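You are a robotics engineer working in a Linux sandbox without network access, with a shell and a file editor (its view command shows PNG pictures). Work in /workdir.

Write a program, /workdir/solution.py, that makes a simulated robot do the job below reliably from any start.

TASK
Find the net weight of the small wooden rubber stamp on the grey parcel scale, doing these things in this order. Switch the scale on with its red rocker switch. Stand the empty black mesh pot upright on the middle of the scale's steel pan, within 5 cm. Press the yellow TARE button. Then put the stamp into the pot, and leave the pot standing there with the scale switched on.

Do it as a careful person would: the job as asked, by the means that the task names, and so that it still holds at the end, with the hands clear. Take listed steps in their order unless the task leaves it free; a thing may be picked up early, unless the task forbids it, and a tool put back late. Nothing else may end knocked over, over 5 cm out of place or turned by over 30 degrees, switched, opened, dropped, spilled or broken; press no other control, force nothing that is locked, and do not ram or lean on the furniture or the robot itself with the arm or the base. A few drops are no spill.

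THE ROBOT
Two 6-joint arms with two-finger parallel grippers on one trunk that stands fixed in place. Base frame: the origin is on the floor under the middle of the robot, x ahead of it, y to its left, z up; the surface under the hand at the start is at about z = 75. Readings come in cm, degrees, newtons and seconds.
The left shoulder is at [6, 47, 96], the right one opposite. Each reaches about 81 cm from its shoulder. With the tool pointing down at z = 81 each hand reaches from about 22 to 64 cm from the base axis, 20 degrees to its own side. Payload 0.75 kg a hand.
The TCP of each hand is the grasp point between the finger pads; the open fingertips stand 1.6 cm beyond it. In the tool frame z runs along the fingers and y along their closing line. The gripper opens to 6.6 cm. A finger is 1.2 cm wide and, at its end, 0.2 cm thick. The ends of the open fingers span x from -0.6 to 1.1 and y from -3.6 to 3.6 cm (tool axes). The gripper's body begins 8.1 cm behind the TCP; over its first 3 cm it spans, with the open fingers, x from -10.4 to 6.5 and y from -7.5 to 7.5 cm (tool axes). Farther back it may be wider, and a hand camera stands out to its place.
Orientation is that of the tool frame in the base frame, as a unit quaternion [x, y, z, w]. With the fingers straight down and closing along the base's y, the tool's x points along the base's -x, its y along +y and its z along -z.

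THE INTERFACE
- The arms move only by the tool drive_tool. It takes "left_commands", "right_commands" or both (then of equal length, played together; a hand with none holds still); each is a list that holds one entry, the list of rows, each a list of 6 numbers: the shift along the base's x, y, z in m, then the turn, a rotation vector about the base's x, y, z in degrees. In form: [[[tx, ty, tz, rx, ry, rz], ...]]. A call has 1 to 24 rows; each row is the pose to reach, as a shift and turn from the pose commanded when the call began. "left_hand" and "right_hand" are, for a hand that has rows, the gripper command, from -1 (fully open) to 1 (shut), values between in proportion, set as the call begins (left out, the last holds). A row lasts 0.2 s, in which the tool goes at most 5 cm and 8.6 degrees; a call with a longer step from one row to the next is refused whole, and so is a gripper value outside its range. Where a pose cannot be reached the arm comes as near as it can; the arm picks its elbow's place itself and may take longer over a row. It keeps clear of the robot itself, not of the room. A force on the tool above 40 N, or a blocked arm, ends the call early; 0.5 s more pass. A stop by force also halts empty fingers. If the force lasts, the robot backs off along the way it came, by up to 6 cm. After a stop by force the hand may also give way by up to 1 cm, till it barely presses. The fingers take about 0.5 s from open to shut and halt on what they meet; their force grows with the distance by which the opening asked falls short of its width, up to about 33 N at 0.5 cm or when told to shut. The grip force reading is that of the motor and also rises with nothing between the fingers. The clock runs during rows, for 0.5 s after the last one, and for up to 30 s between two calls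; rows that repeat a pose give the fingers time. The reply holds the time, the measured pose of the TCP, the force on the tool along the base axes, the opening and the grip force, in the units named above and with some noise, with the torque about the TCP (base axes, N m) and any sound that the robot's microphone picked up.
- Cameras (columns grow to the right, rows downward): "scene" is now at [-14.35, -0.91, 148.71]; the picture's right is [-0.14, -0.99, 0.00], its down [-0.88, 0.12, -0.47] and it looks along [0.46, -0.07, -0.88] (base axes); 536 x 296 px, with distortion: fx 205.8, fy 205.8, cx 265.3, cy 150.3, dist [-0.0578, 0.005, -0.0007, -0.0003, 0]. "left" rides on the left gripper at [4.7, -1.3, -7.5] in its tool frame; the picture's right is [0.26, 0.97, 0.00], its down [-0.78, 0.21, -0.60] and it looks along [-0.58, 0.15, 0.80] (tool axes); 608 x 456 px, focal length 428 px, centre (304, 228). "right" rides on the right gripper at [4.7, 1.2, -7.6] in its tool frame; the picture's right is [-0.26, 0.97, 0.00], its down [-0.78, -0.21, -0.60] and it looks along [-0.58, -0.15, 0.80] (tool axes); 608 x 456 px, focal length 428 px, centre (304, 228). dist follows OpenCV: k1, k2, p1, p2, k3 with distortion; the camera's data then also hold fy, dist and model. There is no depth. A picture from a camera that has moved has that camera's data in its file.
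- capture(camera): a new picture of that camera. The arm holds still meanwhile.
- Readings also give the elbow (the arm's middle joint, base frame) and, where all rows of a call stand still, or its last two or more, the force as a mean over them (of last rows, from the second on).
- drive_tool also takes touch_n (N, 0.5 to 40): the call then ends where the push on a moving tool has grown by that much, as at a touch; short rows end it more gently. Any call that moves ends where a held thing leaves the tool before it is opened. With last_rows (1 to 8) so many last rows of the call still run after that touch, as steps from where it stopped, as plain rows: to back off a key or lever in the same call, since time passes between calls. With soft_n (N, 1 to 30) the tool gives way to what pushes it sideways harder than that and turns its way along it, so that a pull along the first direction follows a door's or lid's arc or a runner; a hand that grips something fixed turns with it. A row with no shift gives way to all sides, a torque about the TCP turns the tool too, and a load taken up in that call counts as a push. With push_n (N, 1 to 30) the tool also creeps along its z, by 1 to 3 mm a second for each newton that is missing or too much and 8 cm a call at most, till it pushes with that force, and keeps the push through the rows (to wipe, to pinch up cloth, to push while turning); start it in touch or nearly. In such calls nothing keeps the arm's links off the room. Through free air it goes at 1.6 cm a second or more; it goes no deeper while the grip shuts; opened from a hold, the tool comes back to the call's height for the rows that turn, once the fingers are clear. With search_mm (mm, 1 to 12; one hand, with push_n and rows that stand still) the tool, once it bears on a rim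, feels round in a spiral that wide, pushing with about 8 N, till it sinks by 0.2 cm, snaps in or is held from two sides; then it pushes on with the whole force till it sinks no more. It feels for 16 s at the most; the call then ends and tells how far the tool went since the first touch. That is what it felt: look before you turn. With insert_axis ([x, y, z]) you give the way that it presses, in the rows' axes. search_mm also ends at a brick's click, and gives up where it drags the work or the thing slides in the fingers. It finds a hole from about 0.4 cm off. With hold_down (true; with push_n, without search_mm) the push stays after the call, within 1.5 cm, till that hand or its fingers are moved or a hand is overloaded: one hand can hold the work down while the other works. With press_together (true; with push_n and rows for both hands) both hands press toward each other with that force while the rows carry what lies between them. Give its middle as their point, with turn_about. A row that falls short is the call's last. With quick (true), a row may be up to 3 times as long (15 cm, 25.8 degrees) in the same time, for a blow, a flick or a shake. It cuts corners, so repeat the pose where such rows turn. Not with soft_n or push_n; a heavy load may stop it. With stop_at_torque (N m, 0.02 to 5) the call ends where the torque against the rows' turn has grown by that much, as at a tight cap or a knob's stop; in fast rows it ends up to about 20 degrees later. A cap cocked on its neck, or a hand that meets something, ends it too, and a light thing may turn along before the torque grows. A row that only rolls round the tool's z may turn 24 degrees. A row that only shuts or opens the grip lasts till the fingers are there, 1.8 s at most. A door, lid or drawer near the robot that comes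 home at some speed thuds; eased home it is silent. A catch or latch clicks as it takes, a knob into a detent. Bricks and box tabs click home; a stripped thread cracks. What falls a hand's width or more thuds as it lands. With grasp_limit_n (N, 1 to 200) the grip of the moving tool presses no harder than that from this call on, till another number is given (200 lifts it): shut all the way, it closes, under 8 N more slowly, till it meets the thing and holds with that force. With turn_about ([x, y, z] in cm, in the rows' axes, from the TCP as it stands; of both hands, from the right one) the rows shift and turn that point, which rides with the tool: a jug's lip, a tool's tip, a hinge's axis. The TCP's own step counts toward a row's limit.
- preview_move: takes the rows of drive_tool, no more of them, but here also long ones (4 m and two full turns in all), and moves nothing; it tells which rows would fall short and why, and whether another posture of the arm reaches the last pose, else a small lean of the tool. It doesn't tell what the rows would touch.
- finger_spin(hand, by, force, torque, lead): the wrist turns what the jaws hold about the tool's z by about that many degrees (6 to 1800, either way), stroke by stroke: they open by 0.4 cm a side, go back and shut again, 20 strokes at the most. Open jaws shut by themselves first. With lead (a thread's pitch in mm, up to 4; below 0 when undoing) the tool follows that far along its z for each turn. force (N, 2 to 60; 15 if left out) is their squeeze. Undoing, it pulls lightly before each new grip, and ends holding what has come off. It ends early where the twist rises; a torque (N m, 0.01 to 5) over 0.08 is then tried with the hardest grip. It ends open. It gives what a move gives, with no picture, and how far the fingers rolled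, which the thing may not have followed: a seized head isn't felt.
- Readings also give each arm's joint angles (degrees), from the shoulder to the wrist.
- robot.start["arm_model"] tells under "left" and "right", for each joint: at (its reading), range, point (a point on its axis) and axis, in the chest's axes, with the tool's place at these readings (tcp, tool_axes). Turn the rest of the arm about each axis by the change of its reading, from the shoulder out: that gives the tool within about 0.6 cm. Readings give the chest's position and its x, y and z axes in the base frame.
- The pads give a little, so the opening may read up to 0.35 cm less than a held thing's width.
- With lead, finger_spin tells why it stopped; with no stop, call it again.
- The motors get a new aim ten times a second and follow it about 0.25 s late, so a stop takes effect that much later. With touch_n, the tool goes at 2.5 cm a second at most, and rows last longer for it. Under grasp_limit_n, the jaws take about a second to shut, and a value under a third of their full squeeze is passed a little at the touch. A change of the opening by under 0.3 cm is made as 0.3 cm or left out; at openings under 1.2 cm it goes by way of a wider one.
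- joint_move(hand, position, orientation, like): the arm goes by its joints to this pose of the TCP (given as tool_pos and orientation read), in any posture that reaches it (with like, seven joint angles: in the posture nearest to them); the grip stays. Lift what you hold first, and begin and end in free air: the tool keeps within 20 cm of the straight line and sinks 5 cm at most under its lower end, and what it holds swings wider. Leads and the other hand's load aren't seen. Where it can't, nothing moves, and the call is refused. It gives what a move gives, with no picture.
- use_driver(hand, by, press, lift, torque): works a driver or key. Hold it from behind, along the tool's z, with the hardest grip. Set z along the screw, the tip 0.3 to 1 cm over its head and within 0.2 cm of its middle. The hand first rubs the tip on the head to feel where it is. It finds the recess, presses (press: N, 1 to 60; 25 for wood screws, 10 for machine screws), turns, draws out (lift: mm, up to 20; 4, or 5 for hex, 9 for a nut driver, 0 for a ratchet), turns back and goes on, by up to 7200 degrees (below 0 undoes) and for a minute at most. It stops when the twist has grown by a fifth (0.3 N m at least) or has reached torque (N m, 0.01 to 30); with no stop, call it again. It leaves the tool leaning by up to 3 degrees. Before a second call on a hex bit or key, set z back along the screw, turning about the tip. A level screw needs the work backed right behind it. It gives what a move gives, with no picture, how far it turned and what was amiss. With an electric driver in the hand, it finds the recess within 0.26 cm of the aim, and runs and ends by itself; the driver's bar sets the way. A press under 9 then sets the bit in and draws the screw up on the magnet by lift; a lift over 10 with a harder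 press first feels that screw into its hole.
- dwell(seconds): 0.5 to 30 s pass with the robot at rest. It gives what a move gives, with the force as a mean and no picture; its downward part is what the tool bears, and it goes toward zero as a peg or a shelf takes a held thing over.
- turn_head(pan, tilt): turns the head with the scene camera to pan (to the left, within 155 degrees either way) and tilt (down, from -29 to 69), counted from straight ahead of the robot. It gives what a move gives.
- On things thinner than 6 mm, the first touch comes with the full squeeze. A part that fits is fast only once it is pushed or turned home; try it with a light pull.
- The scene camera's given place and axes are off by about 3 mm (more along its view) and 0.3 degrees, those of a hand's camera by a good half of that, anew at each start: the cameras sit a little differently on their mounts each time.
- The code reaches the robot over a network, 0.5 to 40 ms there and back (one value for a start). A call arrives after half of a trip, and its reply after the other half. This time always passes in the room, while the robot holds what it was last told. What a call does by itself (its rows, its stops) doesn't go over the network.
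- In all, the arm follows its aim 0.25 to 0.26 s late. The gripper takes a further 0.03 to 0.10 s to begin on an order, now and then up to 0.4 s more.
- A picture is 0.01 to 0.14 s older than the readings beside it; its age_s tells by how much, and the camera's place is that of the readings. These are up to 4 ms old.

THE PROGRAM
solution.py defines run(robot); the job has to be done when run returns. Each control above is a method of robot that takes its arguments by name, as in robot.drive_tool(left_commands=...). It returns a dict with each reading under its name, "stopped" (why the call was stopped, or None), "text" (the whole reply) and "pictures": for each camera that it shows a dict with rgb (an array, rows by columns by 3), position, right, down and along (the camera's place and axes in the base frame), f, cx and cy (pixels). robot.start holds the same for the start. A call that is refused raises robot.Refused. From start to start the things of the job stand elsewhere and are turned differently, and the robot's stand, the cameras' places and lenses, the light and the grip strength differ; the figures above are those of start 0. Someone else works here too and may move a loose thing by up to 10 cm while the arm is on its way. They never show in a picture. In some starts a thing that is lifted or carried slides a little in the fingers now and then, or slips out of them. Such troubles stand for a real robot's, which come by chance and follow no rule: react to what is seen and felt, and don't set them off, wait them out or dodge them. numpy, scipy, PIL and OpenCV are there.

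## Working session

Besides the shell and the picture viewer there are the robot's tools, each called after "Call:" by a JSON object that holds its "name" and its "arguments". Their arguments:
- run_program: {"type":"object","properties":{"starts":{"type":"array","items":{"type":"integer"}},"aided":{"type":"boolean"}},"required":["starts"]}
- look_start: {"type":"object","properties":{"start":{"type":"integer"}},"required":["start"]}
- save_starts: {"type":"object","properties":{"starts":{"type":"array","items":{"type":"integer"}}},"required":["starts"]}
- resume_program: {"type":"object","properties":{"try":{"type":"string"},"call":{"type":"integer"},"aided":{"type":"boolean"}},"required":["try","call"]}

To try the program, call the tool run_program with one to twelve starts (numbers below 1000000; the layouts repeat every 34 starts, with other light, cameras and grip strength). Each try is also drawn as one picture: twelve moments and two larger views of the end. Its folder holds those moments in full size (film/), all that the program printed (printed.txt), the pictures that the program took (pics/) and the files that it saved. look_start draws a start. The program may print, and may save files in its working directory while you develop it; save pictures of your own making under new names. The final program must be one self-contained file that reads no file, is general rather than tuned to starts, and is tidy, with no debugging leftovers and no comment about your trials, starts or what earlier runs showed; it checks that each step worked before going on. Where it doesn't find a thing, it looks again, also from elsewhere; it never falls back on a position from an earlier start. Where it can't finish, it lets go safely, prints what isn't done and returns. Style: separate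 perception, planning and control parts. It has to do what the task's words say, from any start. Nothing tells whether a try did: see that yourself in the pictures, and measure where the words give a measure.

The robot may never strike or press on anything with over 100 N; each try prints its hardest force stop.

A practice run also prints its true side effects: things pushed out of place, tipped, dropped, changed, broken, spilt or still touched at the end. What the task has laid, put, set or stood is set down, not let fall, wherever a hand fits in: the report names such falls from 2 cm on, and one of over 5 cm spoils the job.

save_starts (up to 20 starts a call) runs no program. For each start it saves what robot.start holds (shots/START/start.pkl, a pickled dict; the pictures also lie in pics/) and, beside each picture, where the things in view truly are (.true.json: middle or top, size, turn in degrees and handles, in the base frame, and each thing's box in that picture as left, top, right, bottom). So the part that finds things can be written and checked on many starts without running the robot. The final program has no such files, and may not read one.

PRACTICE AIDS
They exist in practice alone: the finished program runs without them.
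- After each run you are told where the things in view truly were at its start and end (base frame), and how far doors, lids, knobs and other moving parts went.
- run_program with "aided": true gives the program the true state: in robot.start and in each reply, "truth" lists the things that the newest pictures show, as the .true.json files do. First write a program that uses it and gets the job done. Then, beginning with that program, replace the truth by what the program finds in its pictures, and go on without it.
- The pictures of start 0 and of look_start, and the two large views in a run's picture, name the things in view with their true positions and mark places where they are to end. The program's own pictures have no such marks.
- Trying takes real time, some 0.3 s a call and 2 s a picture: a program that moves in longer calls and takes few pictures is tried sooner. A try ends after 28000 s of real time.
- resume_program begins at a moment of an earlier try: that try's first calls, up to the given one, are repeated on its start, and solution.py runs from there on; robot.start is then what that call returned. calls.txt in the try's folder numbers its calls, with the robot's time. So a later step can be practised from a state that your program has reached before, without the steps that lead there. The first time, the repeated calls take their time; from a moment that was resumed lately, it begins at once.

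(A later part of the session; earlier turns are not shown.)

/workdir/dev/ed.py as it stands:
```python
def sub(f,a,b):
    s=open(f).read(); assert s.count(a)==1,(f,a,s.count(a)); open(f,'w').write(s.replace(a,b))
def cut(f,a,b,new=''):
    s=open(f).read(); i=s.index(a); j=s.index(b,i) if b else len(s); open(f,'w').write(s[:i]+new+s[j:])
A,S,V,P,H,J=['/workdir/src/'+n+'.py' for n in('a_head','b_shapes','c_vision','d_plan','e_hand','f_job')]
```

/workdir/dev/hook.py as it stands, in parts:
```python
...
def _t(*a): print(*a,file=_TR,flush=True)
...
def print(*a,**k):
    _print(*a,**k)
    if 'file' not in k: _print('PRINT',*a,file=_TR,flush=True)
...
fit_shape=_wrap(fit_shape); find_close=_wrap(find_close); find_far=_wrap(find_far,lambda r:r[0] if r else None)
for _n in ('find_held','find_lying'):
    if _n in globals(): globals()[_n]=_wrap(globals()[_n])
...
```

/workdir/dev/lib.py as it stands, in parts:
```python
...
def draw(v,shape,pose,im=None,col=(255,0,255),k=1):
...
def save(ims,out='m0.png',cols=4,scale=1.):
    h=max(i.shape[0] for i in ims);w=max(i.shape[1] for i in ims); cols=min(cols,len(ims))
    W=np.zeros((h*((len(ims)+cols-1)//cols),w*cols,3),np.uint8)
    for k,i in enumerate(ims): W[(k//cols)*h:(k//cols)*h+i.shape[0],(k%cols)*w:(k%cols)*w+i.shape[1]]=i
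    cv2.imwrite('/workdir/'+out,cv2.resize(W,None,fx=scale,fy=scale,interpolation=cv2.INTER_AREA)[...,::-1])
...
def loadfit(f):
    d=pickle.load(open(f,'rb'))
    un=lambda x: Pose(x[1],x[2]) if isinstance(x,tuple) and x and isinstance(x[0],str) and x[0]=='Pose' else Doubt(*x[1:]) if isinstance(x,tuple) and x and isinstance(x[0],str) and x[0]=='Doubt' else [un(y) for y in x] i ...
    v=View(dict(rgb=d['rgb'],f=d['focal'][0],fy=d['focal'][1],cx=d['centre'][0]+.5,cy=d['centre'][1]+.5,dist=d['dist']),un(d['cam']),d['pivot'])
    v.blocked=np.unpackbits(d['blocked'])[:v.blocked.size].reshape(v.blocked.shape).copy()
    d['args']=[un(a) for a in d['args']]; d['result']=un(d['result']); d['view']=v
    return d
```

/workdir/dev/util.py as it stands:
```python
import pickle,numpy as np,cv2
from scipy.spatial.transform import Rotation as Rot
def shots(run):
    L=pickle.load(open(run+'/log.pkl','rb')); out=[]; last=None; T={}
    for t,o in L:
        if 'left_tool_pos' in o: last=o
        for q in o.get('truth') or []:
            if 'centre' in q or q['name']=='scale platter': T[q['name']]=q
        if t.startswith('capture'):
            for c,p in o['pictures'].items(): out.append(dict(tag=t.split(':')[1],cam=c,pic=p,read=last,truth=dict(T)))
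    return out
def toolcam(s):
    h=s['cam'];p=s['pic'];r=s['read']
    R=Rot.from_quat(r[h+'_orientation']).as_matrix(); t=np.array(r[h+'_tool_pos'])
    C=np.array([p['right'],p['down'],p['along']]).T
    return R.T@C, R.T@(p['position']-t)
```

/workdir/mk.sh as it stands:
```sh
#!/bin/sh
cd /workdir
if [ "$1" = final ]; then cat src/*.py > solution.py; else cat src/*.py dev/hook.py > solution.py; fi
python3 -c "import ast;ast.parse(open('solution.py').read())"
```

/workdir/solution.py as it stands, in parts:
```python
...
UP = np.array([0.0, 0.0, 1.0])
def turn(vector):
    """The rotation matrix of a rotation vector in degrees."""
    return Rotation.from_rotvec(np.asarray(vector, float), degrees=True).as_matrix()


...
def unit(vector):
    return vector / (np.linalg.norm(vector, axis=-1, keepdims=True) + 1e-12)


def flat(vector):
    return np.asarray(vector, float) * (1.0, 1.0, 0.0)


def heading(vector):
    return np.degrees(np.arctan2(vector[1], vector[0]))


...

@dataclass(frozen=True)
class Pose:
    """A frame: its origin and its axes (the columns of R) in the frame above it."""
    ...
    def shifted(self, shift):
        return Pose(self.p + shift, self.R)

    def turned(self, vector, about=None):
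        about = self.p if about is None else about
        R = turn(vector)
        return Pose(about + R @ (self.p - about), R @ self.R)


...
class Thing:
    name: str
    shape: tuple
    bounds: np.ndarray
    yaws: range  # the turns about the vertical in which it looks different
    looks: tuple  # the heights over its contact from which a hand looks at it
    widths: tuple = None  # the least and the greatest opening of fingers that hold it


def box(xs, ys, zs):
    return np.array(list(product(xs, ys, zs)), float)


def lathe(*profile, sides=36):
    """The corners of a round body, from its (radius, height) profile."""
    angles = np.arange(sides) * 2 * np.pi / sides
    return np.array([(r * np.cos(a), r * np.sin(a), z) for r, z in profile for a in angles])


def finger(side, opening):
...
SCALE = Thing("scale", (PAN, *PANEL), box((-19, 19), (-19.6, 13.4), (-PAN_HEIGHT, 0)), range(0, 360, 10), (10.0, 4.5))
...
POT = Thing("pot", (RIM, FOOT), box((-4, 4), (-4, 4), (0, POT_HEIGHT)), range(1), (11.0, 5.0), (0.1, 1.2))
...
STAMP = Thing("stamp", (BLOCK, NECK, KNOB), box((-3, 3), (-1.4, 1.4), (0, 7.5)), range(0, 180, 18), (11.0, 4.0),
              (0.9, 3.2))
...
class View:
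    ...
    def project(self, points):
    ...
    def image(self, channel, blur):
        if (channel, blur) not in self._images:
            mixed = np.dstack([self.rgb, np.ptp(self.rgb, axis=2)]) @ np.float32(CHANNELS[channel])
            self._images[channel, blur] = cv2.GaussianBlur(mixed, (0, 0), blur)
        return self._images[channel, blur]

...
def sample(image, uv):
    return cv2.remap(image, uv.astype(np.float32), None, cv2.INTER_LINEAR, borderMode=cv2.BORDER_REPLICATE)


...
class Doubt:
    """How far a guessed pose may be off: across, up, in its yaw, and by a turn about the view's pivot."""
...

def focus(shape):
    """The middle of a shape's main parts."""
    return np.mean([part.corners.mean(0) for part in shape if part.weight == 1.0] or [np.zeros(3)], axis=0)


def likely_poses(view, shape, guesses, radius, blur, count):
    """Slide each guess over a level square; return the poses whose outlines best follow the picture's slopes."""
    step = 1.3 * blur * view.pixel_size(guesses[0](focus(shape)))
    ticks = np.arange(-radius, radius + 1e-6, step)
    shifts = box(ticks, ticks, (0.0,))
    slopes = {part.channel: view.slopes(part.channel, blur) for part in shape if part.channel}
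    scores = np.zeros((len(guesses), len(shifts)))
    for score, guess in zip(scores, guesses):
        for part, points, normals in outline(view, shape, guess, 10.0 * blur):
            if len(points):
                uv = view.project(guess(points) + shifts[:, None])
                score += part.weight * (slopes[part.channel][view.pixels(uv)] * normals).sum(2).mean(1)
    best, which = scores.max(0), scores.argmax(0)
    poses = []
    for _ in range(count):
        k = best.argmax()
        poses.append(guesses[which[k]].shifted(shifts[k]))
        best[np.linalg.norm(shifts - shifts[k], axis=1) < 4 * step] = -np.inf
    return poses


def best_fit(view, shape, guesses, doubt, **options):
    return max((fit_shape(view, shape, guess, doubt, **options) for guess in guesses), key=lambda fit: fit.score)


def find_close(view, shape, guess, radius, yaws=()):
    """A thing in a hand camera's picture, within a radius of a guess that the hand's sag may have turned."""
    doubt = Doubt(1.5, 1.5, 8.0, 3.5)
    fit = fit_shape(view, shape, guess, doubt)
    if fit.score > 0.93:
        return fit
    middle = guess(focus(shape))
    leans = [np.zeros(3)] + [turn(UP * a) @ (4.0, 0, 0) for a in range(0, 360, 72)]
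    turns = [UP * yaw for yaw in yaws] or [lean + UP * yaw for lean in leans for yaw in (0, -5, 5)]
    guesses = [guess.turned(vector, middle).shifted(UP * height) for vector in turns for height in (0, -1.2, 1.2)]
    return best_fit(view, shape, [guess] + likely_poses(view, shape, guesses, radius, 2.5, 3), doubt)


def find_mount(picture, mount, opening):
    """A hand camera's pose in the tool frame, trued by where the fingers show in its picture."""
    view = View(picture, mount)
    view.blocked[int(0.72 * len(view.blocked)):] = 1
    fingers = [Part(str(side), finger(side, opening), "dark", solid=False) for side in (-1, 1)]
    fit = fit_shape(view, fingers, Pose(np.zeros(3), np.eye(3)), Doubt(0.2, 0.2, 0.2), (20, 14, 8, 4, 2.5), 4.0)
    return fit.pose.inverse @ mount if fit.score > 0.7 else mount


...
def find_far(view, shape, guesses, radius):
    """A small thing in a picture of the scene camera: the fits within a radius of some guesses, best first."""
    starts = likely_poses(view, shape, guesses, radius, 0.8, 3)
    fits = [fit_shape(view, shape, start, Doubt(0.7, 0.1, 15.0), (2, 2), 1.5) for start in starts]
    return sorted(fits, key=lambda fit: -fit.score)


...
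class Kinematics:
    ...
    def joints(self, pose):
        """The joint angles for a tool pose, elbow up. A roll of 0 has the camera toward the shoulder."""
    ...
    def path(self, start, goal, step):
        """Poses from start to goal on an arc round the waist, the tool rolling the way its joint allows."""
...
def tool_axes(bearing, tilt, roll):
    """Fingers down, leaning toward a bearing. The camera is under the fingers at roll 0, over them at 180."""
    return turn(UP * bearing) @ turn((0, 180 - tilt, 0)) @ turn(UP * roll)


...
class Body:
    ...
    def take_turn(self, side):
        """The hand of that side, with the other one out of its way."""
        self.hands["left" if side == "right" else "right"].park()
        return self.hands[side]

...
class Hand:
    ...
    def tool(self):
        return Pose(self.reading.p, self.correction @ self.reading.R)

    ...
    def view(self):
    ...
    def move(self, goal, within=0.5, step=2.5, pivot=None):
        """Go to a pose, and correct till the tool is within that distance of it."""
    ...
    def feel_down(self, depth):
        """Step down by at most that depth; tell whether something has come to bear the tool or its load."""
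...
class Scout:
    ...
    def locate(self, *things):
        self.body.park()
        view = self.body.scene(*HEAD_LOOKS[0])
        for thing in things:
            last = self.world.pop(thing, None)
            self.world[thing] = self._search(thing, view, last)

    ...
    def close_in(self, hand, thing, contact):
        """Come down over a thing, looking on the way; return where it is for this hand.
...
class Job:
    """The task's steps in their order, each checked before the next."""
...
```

View /workdir/m0.png

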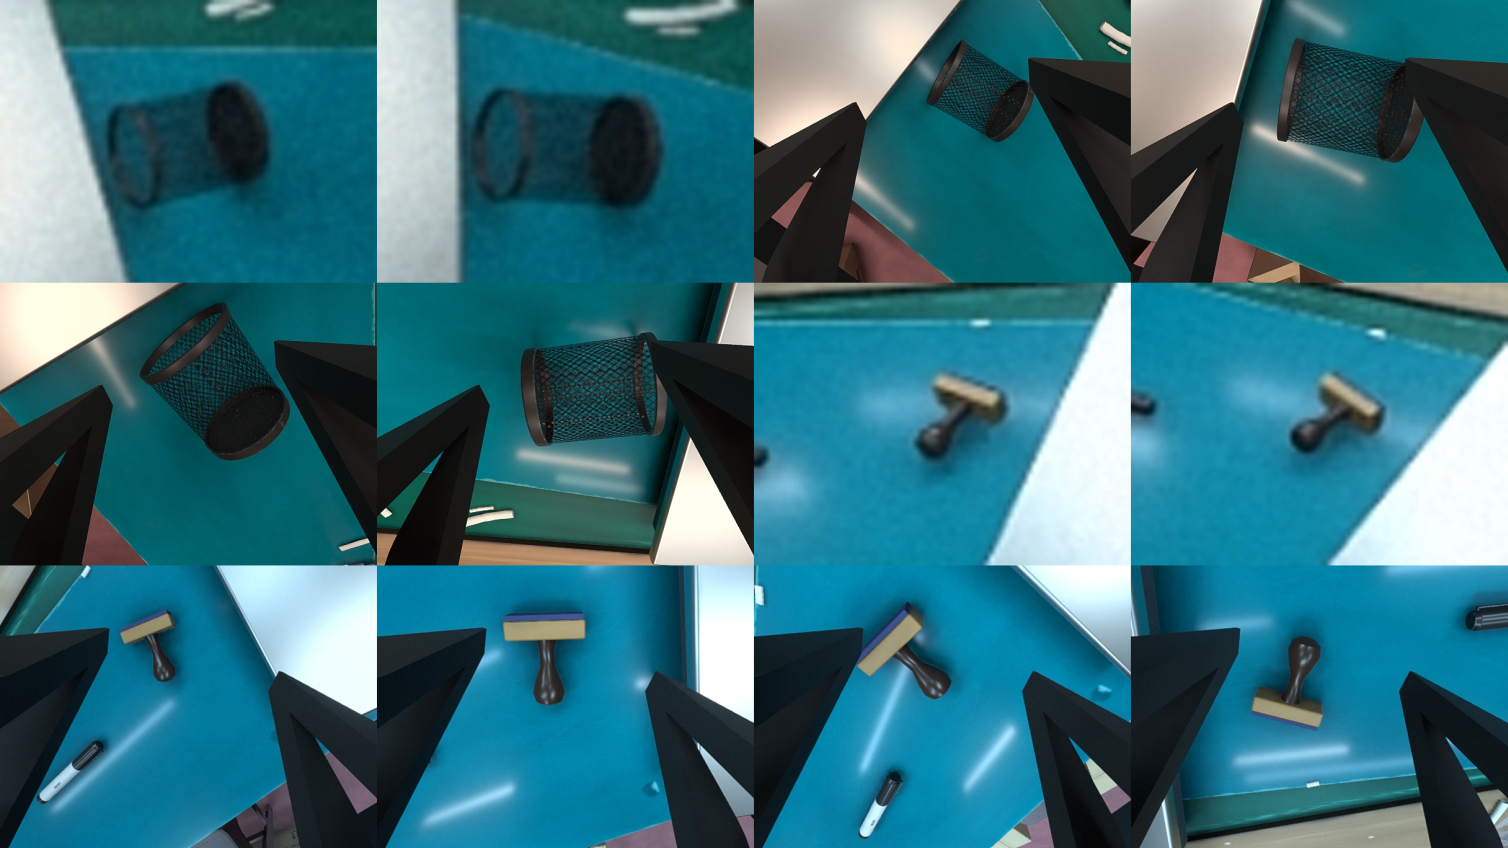

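```bash
cd /workdir && python3 - <<'E'
import sys; sys.path.insert(0,'dev')
from ed import *
sub(S,'''    widths: tuple = None  # the least and the greatest opening of fingers that hold it
''','''    widths: tuple = None  # the least and the greatest opening of fingers that hold it

    def postures(self, point, lying=False):
        """The thing in its different turns, standing or lying on level ground with its focus over a point."""
        rest = turn((90.0 * lying, 0, 0))
        rest = Pose(-flat(rest @ focus(self.shape)) - UP * (self.bounds @ rest[2]).min(), rest)
        return [Pose(point, turn(UP * yaw)) @ rest for yaw in (range(0, 360, 12) if lying else self.yaws)]


def focus(shape):
    """The middle of a shape's main parts."""
    return np.mean([part.corners.mean(0) for part in shape if part.weight == 1.0] or [np.zeros(3)], axis=0)
''')
cut(V,'def focus(shape):','def likely_poses')
cut(V,'def find_close(','def find_mount','''def find_anywhere(view, shape, guesses, radius):
    """A thing in a hand camera's picture, within a radius of one of some guesses."""
    higher = [guess.shifted(UP * height) for guess in guesses for height in (0, -1.2, 1.2)]
    return best_fit(view, shape, guesses[:1] + likely_poses(view, shape, higher, radius, 2.5, 3), HAND_DOUBT)


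def find_close(view, shape, guess, radius):
    """A thing in a hand camera's picture, within a radius of a guess that the hand's sag may have turned."""
    fit = fit_shape(view, shape, guess, HAND_DOUBT)
    if fit.score > 0.93:
        return fit
    leans = [np.zeros(3)] + [turn(UP * a) @ (4.0, 0, 0) for a in range(0, 360, 72)]
    guesses = [guess.turned(lean + UP * yaw, guess(focus(shape))) for lean in leans for yaw in (0, -5, 5)]
    return find_anywhere(view, shape, guesses, radius)


''')
sub(V,'''@dataclass(frozen=True)
class Fit:''','''HAND_DOUBT = Doubt(1.5, 1.5, 8.0, 3.5)


@dataclass(frozen=True)
class Fit:''')
s=open('dev/hook.py').read().replace("('find_held','find_lying')","('find_held','find_anywhere')"); open('dev/hook.py','w').write(s)
E
cat > dev/c24.py <<'E'
from lib import *
import glob,time
ims=[]
def darkness(v,pot): return [round(float(sample(v.image("black",.6),v.project(pot(lathe((1,z),(2,z),(3,z))))[None]).mean())) for z in (.5,9.8)]
for r in ('016_start41','017_start79'):
    th=POT if '41' in r else STAMP
    for f in sorted(glob.glob(f'/workdir/runs/{r}/view*.pkl')):
        d=loadfit(f); v=d['view']; tr=d['truth']['pen pot' if th is POT else 'rubber stamp']; c=np.array(tr['centre']); g=flat(c)+75*UP+(1.3,-1.1,0)
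        out=[]
        for lying in (False,True):
            t=time.time()
            if 'scene' in f: fits=find_far(v,th.shape,th.postures(g,lying),26); fit=fits[0]
            else: fit=find_anywhere(v,th.shape,th.postures(g,lying),8)
            out.append('%.2f %s z%s t%.0f'%(fit.score,fit.pose((0,0,th.bounds[:,2].max()/2))-c,fit.pose.R[:,2],time.time()-t))
        if th is POT:
            fl=fit.pose.turned(180*UP,fit.pose((0,0,4.9)))
            f2=fit_shape(v,th.shape,fl,Doubt(0.7, 0.1, 15.0), (2, 2), 1.5) if 'scene' in f else fit_shape(v,th.shape,fl,HAND_DOUBT)
            out.append('flip %.2f dark %s'%(f2.score,darkness(v,fit.pose)))
        print(f[-17:],*out,[round(x.score,2) for x in fits[1:]] if 'scene' in f else '')
        if 'scene' not in f: ims.append(draw(v,th.shape,fit.pose))
save(ims,cols=4,scale=.62)
E
cd dev; python3 c24.py
cat > x2.py <<'E'
def _run(robot):
    job=Job(robot); body=job.body; scout=job.scout
    scout.locate(SCALE)
    tr=robot.truth['pen pot']; c=np.array(tr['centre']); ax=unit(c-(48,-29.5,79))
    pose=Pose(c-4.9*ax,turn(UP*(heading(ax)+90))@turn((90,0,0)))
    hand=body.take_turn('right')
    def grip(p): return Pose(p((0,0,3.8))+UP*(2.26+1.6), tool_axes(heading(-p.R[:,2]),0,180))
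    _t('q',hand.arm.joints(grip(pose)))
    scout.world[POT]=pose
    pose=scout.close_in(hand,POT,grip)
    hand.move(grip(pose).shifted(UP*1.0),.15,1.5)
    _t('FEEL',hand.feel_down(2.5))
    hand.grip(0)
    hand.view(); _t(robot.truth['pen pot'])
    for k in range(3):
        hand.move(hand.tool.shifted(UP*1.2),.5,1.); hand.view(); _t(robot.truth['pen pot'])
E
cd ..; ./mk.sh; cat dev/x2.py >> solution.py
```

```text
view001_scene.pkl 0.54 [ 27.34 -17.36   0.91] z[0. 0. 1.] t0 0.86 [ 0.19  0.33 -0.01] z[-0.34  0.94  0.  ] t3 flip 0.80 dark [-23, -74] [np.float64(0.82), np.float64(0.81)]
view002_scene.pkl 0.49 [ 27.06 -17.31   0.91] z[0. 0. 1.] t0 0.88 [-0.17  0.35 -0.01] z[-0.32  0.95  0.  ] t3 flip 0.79 dark [-22, -74] [np.float64(0.79), np.float64(0.66)]
view003_scene.pkl 0.54 [ 27.48 -17.9    0.91] z[0. 0. 1.] t0 0.94 [ 0.36  0.29 -0.01] z[-0.34  0.94  0.  ] t3 flip 0.85 dark [-24, -73] [np.float64(0.85), np.float64(0.84)]
1/view004_pot.pkl 0.45 [ 1.41 -1.53 -0.9 ] z[0.   0.02 1.  ] t0 0.88 [ 1.06 -0.6   0.16] z[-0.35  0.93 -0.01] t1 flip 0.72 dark [-17, -33] 
1/view005_pot.pkl 0.34 [0.43 0.37 2.33] z[0.   0.01 1.  ] t0 0.69 [ 0.37 -0.23  0.31] z[ 0.35 -0.94 -0.03] t3 flip 0.70 dark [-54, -22] 
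1/view006_pot.pkl 0.42 [ 1.08 -0.46 -0.3 ] z[0.02 0.01 1.  ] t0 0.78 [ 0.72 -0.19  0.18] z[-0.36  0.93  0.01] t3 flip 0.53 dark [-13, -41] 
1/view007_pot.pkl 0.32 [ 1.38 -1.06  0.47] z[-0.01 -0.02  1.  ] t0 0.69 [ 0.14  0.02 -1.16] z[-0.39  0.92  0.03] t3 flip 0.48 dark [-28, -60] 
view001_scene.pkl 0.61 [ 0.58 -0.96  2.35] z[0. 0. 1.] t1 0.98 [ 0.89 -0.36  0.  ] z[-0.9   0.43  0.  ] t2 [np.float64(0.78), np.float64(0.58)]
view002_scene.pkl 0.59 [ 0.48 -0.66  2.34] z[0. 0. 1.] t1 1.00 [ 0.94 -0.28  0.01] z[-0.89  0.45  0.  ] t2 [np.float64(0.7), np.float64(0.59)]
view003_scene.pkl 0.58 [ 0.26 -1.26  2.34] z[0. 0. 1.] t1 0.94 [ 0.75 -0.44 -0.  ] z[-0.92  0.39  0.  ] t3 [np.float64(0.74), np.float64(0.61)]
9/view004_amp.pkl 0.29 [-1.12 -0.08  0.49] z[ 0. -0.  1.] t1 0.90 [ 1.37 -0.44  0.44] z[-0.89  0.45 -0.05] t1 
9/view005_amp.pkl 0.31 [ 0.68 -0.97  3.95] z[0.01 0.05 1.  ] t1 0.92 [ 1.04 -0.34  0.96] z[-0.89  0.45 -0.1 ] t3 
9/view006_amp.pkl 0.31 [ 0.19 -2.64  3.68] z[-0.01 -0.04  1.  ] t1 0.92 [ 1.09 -0.85  0.84] z[-0.89  0.45 -0.09] t3 
9/view007_amp.pkl 0.31 [0.25 0.17 0.51] z[-0.01  0.01  1.  ] t1 0.72 [ 0.48 -0.58 -0.46] z[-0.89  0.45 -0.07] t3 
```

Call:
{"name": "resume_program", "arguments": {"try": "014_start41", "call": 70, "aided": true}}

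```text
start 41: the program ran to its end; ended at 153 s after 25 calls; force stops 0; side effects: pen pot tipped; pen pot is still touched; picture: runs/018_start41/film.png
truly, at the start (base frame, cm): scale switch middle [29.9, 11.1, 79.5], turned to -8.0 degrees (shut -8.0, open 8.0); pen pot middle [57.2, -31.2, 79.9], turned -174.0 degrees; scale platter top [44.2, -3.9, 80.8], turned -174.0 degrees; tare button middle [36.3, 11.8, 79.5], slid to -0.0 (shut 0.0, open 0.3); rubber stamp middle [53.2, 29.4, 78.7], turned 112.0 degrees; parcel scale middle [43.9, -0.9, 77.9], turned -174.0 degrees
truly, at the end (base frame, cm): scale switch middle [29.8, 11.1, 79.5], turned to 8.0 degrees (shut -8.0, open 8.0); pen pot middle [47.4, -24.9, 79.0], turned 15.0 degrees; scale platter top [44.2, -3.9, 80.8], turned -174.0 degrees; tare button middle [36.3, 11.8, 79.5], slid to -0.0 (shut 0.0, open 0.3); rubber stamp middle [53.2, 29.4, 78.7], turned 112.0 degrees; pen pot top [48.6, -29.2, 79.0], turned 15.0 degrees; parcel scale middle [43.9, -0.9, 77.9], turned -174.0 degrees; sleeve offcut middle [67.1, -49.4, 74.7], turned -90.0 degrees; sleeve offcut middle [63.2, -54.8, 75.0], turned -89.0 degrees; marker pen middle [45.0, 50.0, 75.9], turned -90.0 degrees; sleeve offcut middle [60.5, -61.0, 75.1], turned -90.0 degrees; sleeve offcut middle [64.9, -59.5, 74.7], turned -90.0 degrees; used tape roll middle [87.0, -15.0, 78.3], turned -90.0 degrees; pressure roller middle [83.7, -7.2, 78.3], turned to 0.0 degrees (shut 0.0, open 360.0); tape hub middle [87.0, -15.0, 77.6], turned to 0.0 degrees (shut 0.0, open 360.0); tape dispenser middle [87.2, -12.3, 78.3], turned -90.0 degrees
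truly, parts that move: scale switch turns from -8 (shut) to 8 (open) degrees: -8 at the start, -8 to 8 on the way, 8 at the end; tare button slides from 0 (shut) to 3 (open) mm: -0 at the start, -0 to -0 on the way, -0 at the end; pressure roller turns from 0 (shut) to 360 (open) degrees: 0 at the start, 0 to 0 on the way, 0 at the end; tape hub turns from 0 (shut) to 360 (open) degrees: 0 at the start, 0 to 0 on the way, 0 at the end
Traceback (most recent call last):
  File "solution.py", line 1450, in run
    try: _run(_ROB[0])
         ~~~~^^^^^^^^^
  File "solution.py", line 1483, in _run
    hand.move(hand.tool.shifted(UP*1.2),.5,1.); hand.view(); _t(robot.truth['pen pot'])
    ~~~~~~~~~^^^^^^^^^^^^^^^^^^^^^^^^^^^^^^^^^
  File "solution.py", line 958, in move
    raise Setback(f"a force has stopped the {self.side} arm")
<run_path>.Setback: a force has stopped the right arm
```

```bash
cd /workdir && cut -c1-200 runs/018_start41/trace.txt
```

```text
 #1 t=122.0 l n=5 d=[0. 0. 0.] g=-1.00 -> [29.1, 44.04, 106.42] F [-2.7, 0.4, -3.5] op 6.57 0.1 e102 
LOCATED scale [44.11 -3.53 80.77] lean 0 yaw -174 true [44.2, -3.9, 80.8] None -174.0
q [ 26.84  42.06  79.84  -0.    58.1  -79.99]
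 #6 t=128.4 r n=24 d=[13.69 11.42 -7.32]  -> [42.05, -33.04, 99.51] F [-13.4, -5.1, -3.8] op 6.59 0.1 e82 
 #7 t=131.3 r n=12 d=[ 4.09  6.53 -2.97]  -> [46.43, -26.51, 96.48] F [-7.3, -4.1, 0.6] op 6.59 0.1 e67 
 #8 t=132.6 r n=4 d=[ 0.29  0.1  -3.41]  -> [46.79, -26.16, 93.46] F [0.4, 2.0, 6.1] op 6.59 0.1 e71 
fit001_foot find_close #9 score 0.64 rim 0.77/1.00 foot 0.00/0.00 p [ 48.74 -30.42  78.47] lean 88.4 true [46.7, -25.2, 79.0] tilt 90
   -> p [ 47.9  -31.2   78.62] correction [-3.02  3.24  0.  ] tilt 5 q [ 27.  34.  71.   0.  76. -80.]
 #10 t=135.1 r n=7 d=[-0.49 -1.6  -6.28]  -> [46.21, -27.73, 86.91] F [4.2, 2.7, 5.8] op 6.59 0.1 e85 
 #11 t=136.6 r n=5 d=[0.43 0.13 1.56]  -> [46.22, -27.8, 87.04] F [-3.0, -0.9, -8.0] op 6.59 0.1 e85 
 #12 t=138.2 r n=5 d=[0.31 0.17 0.45]  -> [46.43, -27.7, 87.13] F [3.9, 2.2, -6.5] op 6.59 0.0 e84 
fit002_foot find_close #13 score 0.68 rim 0.76/1.00 foot 0.58/0.42 p [ 48.14 -30.87  78.73] lean 89.4 true [46.7, -25.2, 79.0] tilt 90
   -> p [ 48.63 -30.76  78.81] correction [-2.27 -0.1  -0.07] tilt 3 q [ 25.  34.  84.   2.  58. -88.]
 #14 t=140.2 r n=5 d=[ 0.39  0.26 -0.8 ]  -> [47.14, -27.26, 87.98] F [-15.4, -6.2, -1.1] op 6.59 0.1 e79 
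fit003_foot find_close #15 score 0.66 rim 0.76/1.00 foot 0.43/0.25 p [ 48.71 -30.87  78.81] lean 89.7 true [46.7, -25.2, 79.0] tilt 90
   -> p [ 48.72 -30.91  78.83] correction [-2.52 -0.19 -0.07] tilt 0 q [ 25.  36.  79.   2.  64. -89.]
 #16 t=142.5 r n=7 d=[-0.1  -0.25 -4.58]  -> [47.25, -27.49, 83.68] F [-6.5, -3.5, 2.1] op 6.59 0.1 e82 
 #17 t=143.7 r n=3 d=[-0.11 -0.05 -0.45]  -> [47.23, -27.5, 83.37] F [2.8, 1.7, 4.9] op 6.59 0.1 e82 
 #18 t=144.8 r n=3 d=[ 0.01  0.01 -0.25]  -> [47.25, -27.49, 83.18] F [3.4, 1.7, 6.5] op 6.59 0.0 e82 
 #19 t=146.0 r n=3 d=[ 0.    0.   -0.25]  -> [47.22, -27.46, 82.84] F [-1.4, 0.4, 5.4] op 6.59 0.0 e82 
 #20 t=147.1 r n=3 d=[ 0.02 -0.02 -0.25]  -> [47.23, -27.53, 82.68] F [-1.1, 0.0, 6.6] op 6.59 0.1 e82 
 #21 t=148.2 r n=3 d=[ 0.01  0.02 -0.25]  -> [47.28, -27.51, 82.66] F [-1.0, -0.6, 10.4] op 6.59 0.1 e82 
 #22 t=149.4 r n=3 d=[-0.02  0.01 -0.25]  -> [47.35, -27.45, 82.61] F [2.9, 1.8, 13.2] op 6.59 0.0 e82 
FEEL True
 #23 t=150.7 r n=3 d=[0. 0. 0.] g=1.00 -> [47.35, -27.46, 82.6] F [0.3, -0.1, 15.7] op 6.52 31.5 e82 
{'name': 'pen pot', 'centre': [46.7, -25.2, 79.0], 'size': [8.0, 8.0, 9.8], 'yaw': 17.0, 'tilt': 90, 'foot_top_z': [73.3, 84.6]}
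 #25 t=152.8 r n=4 d=[0.5  0.21 2.75]  -> [47.69, -27.37, 84.59] F [-0.3, -0.5, 1.5] op 0.0 24.7 e82 stopped in row 4 (right hand): the held thing left the tool; the commanded pose is now the measured
SETBACK a force has stopped the right arm
PRINT Traceback (most recent call last):
  File "solution.py", line 1450, in run
    try: _run(_ROB[0])
         ~~~~^^^^^^^^^
  File "solution.py", line 1483, in _run
    hand.move(hand.tool.shifted(UP*1.2),.5,1.); hand.view(); _t(robot.truth['pen pot'])
    ~~~~~~~~~^^^^^^^^^^^^^^^^^^^^^^^^^^^^^^^^^
  File "solution.py", line 958, in move
    raise Setback(f"a force has stopped the {self.side} arm")
<run_path>.Setback: a force has stopped the right arm

cpu 2
```

```bash
cd /workdir; wc -l src/*.py; cat mk.sh; cat src/a_head.py src/b_shapes.py
```

```text
   83 src/a_head.py
  111 src/b_shapes.py
  326 src/c_vision.py
  262 src/d_plan.py
  252 src/e_hand.py
  315 src/f_job.py
 1349 total
#!/bin/sh
cd /workdir
if [ "$1" = final ]; then cat src/*.py > solution.py; else cat src/*.py dev/hook.py > solution.py; fi
python3 -c "import ast;ast.parse(open('solution.py').read())"
"""Weigh a rubber stamp in a tared pot on a parcel scale.

Lengths are in cm and angles in degrees unless a name says otherwise. The file has four parts:
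the shapes of the things, perception, planning and control.
"""
from dataclasses import dataclass
from functools import partial
from itertools import product

import cv2
import numpy as np
from scipy.spatial.transform import Rotation

UP = np.array([0.0, 0.0, 1.0])


def turn(vector):
    """The rotation matrix of a rotation vector in degrees."""
    return Rotation.from_rotvec(np.asarray(vector, float), degrees=True).as_matrix()


def turn_vector(matrix):
    return Rotation.from_matrix(matrix).as_rotvec(degrees=True)


def unit(vector):
    return vector / (np.linalg.norm(vector, axis=-1, keepdims=True) + 1e-12)


def flat(vector):
    return np.asarray(vector, float) * (1.0, 1.0, 0.0)


def heading(vector):
    return np.degrees(np.arctan2(vector[1], vector[0]))


def angle_between(a, b):
    return np.degrees(np.arccos(np.clip(unit(a) @ unit(b), -1.0, 1.0)))


def turn_onto(a, b):
    """The shortest turn, as a rotation vector, that takes one direction to another."""
    return unit(np.cross(a, b)) * angle_between(a, b)


def wrapped(angle):
    return (angle + 180.0) % 360.0 - 180.0


@dataclass(frozen=True)
class Pose:
    """A frame: its origin and its axes (the columns of R) in the frame above it."""
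    p: np.ndarray
    R: np.ndarray

    def __call__(self, points):
        return np.asarray(points, float) @ self.R.T + self.p

    def __matmul__(self, other):
        return Pose(self(other.p), self.R @ other.R)

    @property
    def inverse(self):
        return Pose(-self.p @ self.R, self.R.T)

    @property
    def lean(self):
        return angle_between(self.R[:, 2], UP)

    def step_to(self, other):
        """The shift and the turn, as six numbers, that take this pose to another."""
        return np.concatenate([other.p - self.p, turn_vector(other.R @ self.R.T)])

    def shifted(self, shift):
        return Pose(self.p + shift, self.R)

    def turned(self, vector, about=None):
        about = self.p if about is None else about
        R = turn(vector)
        return Pose(about + R @ (self.p - about), R @ self.R)


# ---------------------------------------------------------------------------------------------
# Shapes: each thing is a few convex parts in its own frame
# ---------------------------------------------------------------------------------------------

# Mixes of red, green, blue and colourfulness in which a part is brighter than what lies around it.
CHANNELS = {
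    "light": (0.33, 0.34, 0.33, 0.0),
    "black": (-0.2, -0.2, -0.2, -0.7),
    "dark": (0.0, -0.5, -0.5, 0.0),
    "steel": (0.8, 0.0, 0.2, 0.0),
    "red": (1.0, -0.5, -0.5, 0.0),
    "yellow": (0.5, 0.5, -1.0, 0.0),
    "wood": (0.7, 0.0, -0.7, 0.0),
}


@dataclass(frozen=True)
class Part:
    name: str
    corners: np.ndarray
    channel: str = None  # None: the part only hides others
    weight: float = 1.0
    solid: bool = True


@dataclass(frozen=True, eq=False)
class Thing:
    name: str
    shape: tuple
    bounds: np.ndarray
    yaws: range  # the turns about the vertical in which it looks different
    looks: tuple  # the heights over its contact from which a hand looks at it
    widths: tuple = None  # the least and the greatest opening of fingers that hold it

    def postures(self, point, lying=False):
        """The thing in its different turns, standing or lying on level ground with its focus over a point."""
        rest = turn((90.0 * lying, 0, 0))
        rest = Pose(-flat(rest @ focus(self.shape)) - UP * (self.bounds @ rest[2]).min(), rest)
        return [Pose(point, turn(UP * yaw)) @ rest for yaw in (range(0, 360, 12) if lying else self.yaws)]


def focus(shape):
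    """The middle of a shape's main parts."""
    return np.mean([part.corners.mean(0) for part in shape if part.weight == 1.0] or [np.zeros(3)], axis=0)


def box(xs, ys, zs):
    return np.array(list(product(xs, ys, zs)), float)


def lathe(*profile, sides=36):
    """The corners of a round body, from its (radius, height) profile."""
    angles = np.arange(sides) * 2 * np.pi / sides
    return np.array([(r * np.cos(a), r * np.sin(a), z) for r, z in profile for a in angles])


def finger(side, opening):
    """A finger's wedge in the tool frame."""
    tip = box((-0.12, 0.87), (0.0, 0.18), (1.6,))
    root = box((-2.05, 1.97), (0.52, 2.59), (-3.9,))
    return (np.vstack([tip, root]) + (0.0, opening / 2, 0.0)) * (1.0, side, 1.0)


def finger_root(side, opening):
    return (box((-2.8, 2.7), (0.5, 5.0), (-4.0, -6.2)) + (0.0, opening / 2, 0.0)) * (1.0, side, 1.0)


FINGERTIP = np.array([0.3, 0.0, 1.6])

# The scale: the origin is the middle of the pan's top, the control panel lies toward -y.
PAN_HEIGHT = 5.8
ROCKER = np.array([12.7, -16.35, -0.85])
ROCKER_ON = ROCKER + (1.1, 0.0, 0.15)
TARE = np.array([6.25, -16.35, -1.0])
DISPLAY = box((-7.47, 2.55), (-17.97, -14.74), (-1.46,))
PAN = Part("pan", box((-18.8, 18.8), (-13.3, 13.3), (0.0,)), "steel", 0.3)
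PANEL = (Part("rocker", ROCKER + box((-1.38, 1.38), (-0.78, 0.78), (0.0, -0.35)), "red"),
         Part("tare", TARE + box((-1.4, 1.4), (-1.0, 1.0), (0.0, -0.15)), "yellow"),
         Part("display", DISPLAY, "light"))
SCALE = Thing("scale", (PAN, *PANEL), box((-19, 19), (-19.6, 13.4), (-PAN_HEIGHT, 0)), range(0, 360, 10), (10.0, 4.5))

# The display's bold type: each glyph is one stroke, in half millimetres from the top left of its cell.
DIGIT_WIDTH = 31.6
GLYPHS = {
    "0": "16,7 10,10 7,16 6,24 7,33 10,39 16,41 22,39 25,33 25,24 25,16 22,10 16,7",
    "1": "7,14 17,8 17,41 7,41 27,41",
    "2": "6,15 9,9 16,7 22,9 25,15 21,22 10,32 6,41 26,41",
    "3": "6,14 9,9 16,7 22,9 24,15 21,21 14,24 22,26 26,33 23,39 16,41 9,39 6,34",
    "4": "22,41 22,8 20,8 4,33 28,33",
    "5": "25,8 9,8 7,24 12,22 18,21 24,24 26,31 23,39 16,41 9,39 6,35",
    "6": "24,12 21,8 16,7 10,10 6,18 6,27 8,37 16,41 23,39 25,31 23,24 17,21 10,24 7,29",
    "7": "6,8 25,8 18,21 14,31 13,41",
    "8": "16,23 9,21 7,15 9,9 16,7 22,9 24,15 22,21 16,23 8,26 6,33 9,39 16,41 23,39 26,33 23,26 16,23",
    "9": "7,36 10,40 15,41 22,38 25,30 26,21 23,11 16,7 8,10 6,18 8,25 14,28 21,25 25,20",
    "-": "17,32 27,32",
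    "g": "26,33 22,39 15,40 9,37 6,29 9,20 15,17 22,19 27,25 27,17 27,46 24,51 17,53 11,52 9,49",
}

# The pot and the stamp: the origin is the middle of the foot.
POT_HEIGHT, POT_RADIUS, POT_INSIDE, POT_FLOOR = 9.8, 4.0, 3.75, 0.4
RIM = Part("rim", lathe((POT_RADIUS, POT_HEIGHT), (POT_RADIUS, 9.3)), "black", solid=False)
FOOT = Part("foot", lathe((3.88, 0.0), (3.88, 1.05)), "dark", 0.7)
POT = Thing("pot", (RIM, FOOT), box((-4, 4), (-4, 4), (0, POT_HEIGHT)), range(1), (11.0, 5.0), (0.1, 1.2))

KNOB_HEIGHT = 6.2
BLOCK = Part("block", box((-2.9, 2.9), (-1.25, 1.25), (0.4, 1.9)), "wood")
NECK = Part("neck", lathe((0.8, 1.9), (0.6, 4.25), sides=12))
KNOB = Part("knob", lathe((0.63, 4.25), (1.3, KNOB_HEIGHT), (1.16, 7.1), (0.55, 7.45), sides=24), "dark")
STAMP = Thing("stamp", (BLOCK, NECK, KNOB), box((-3, 3), (-1.4, 1.4), (0, 7.5)), range(0, 180, 18), (11.0, 4.0),
              (0.9, 3.2))
```

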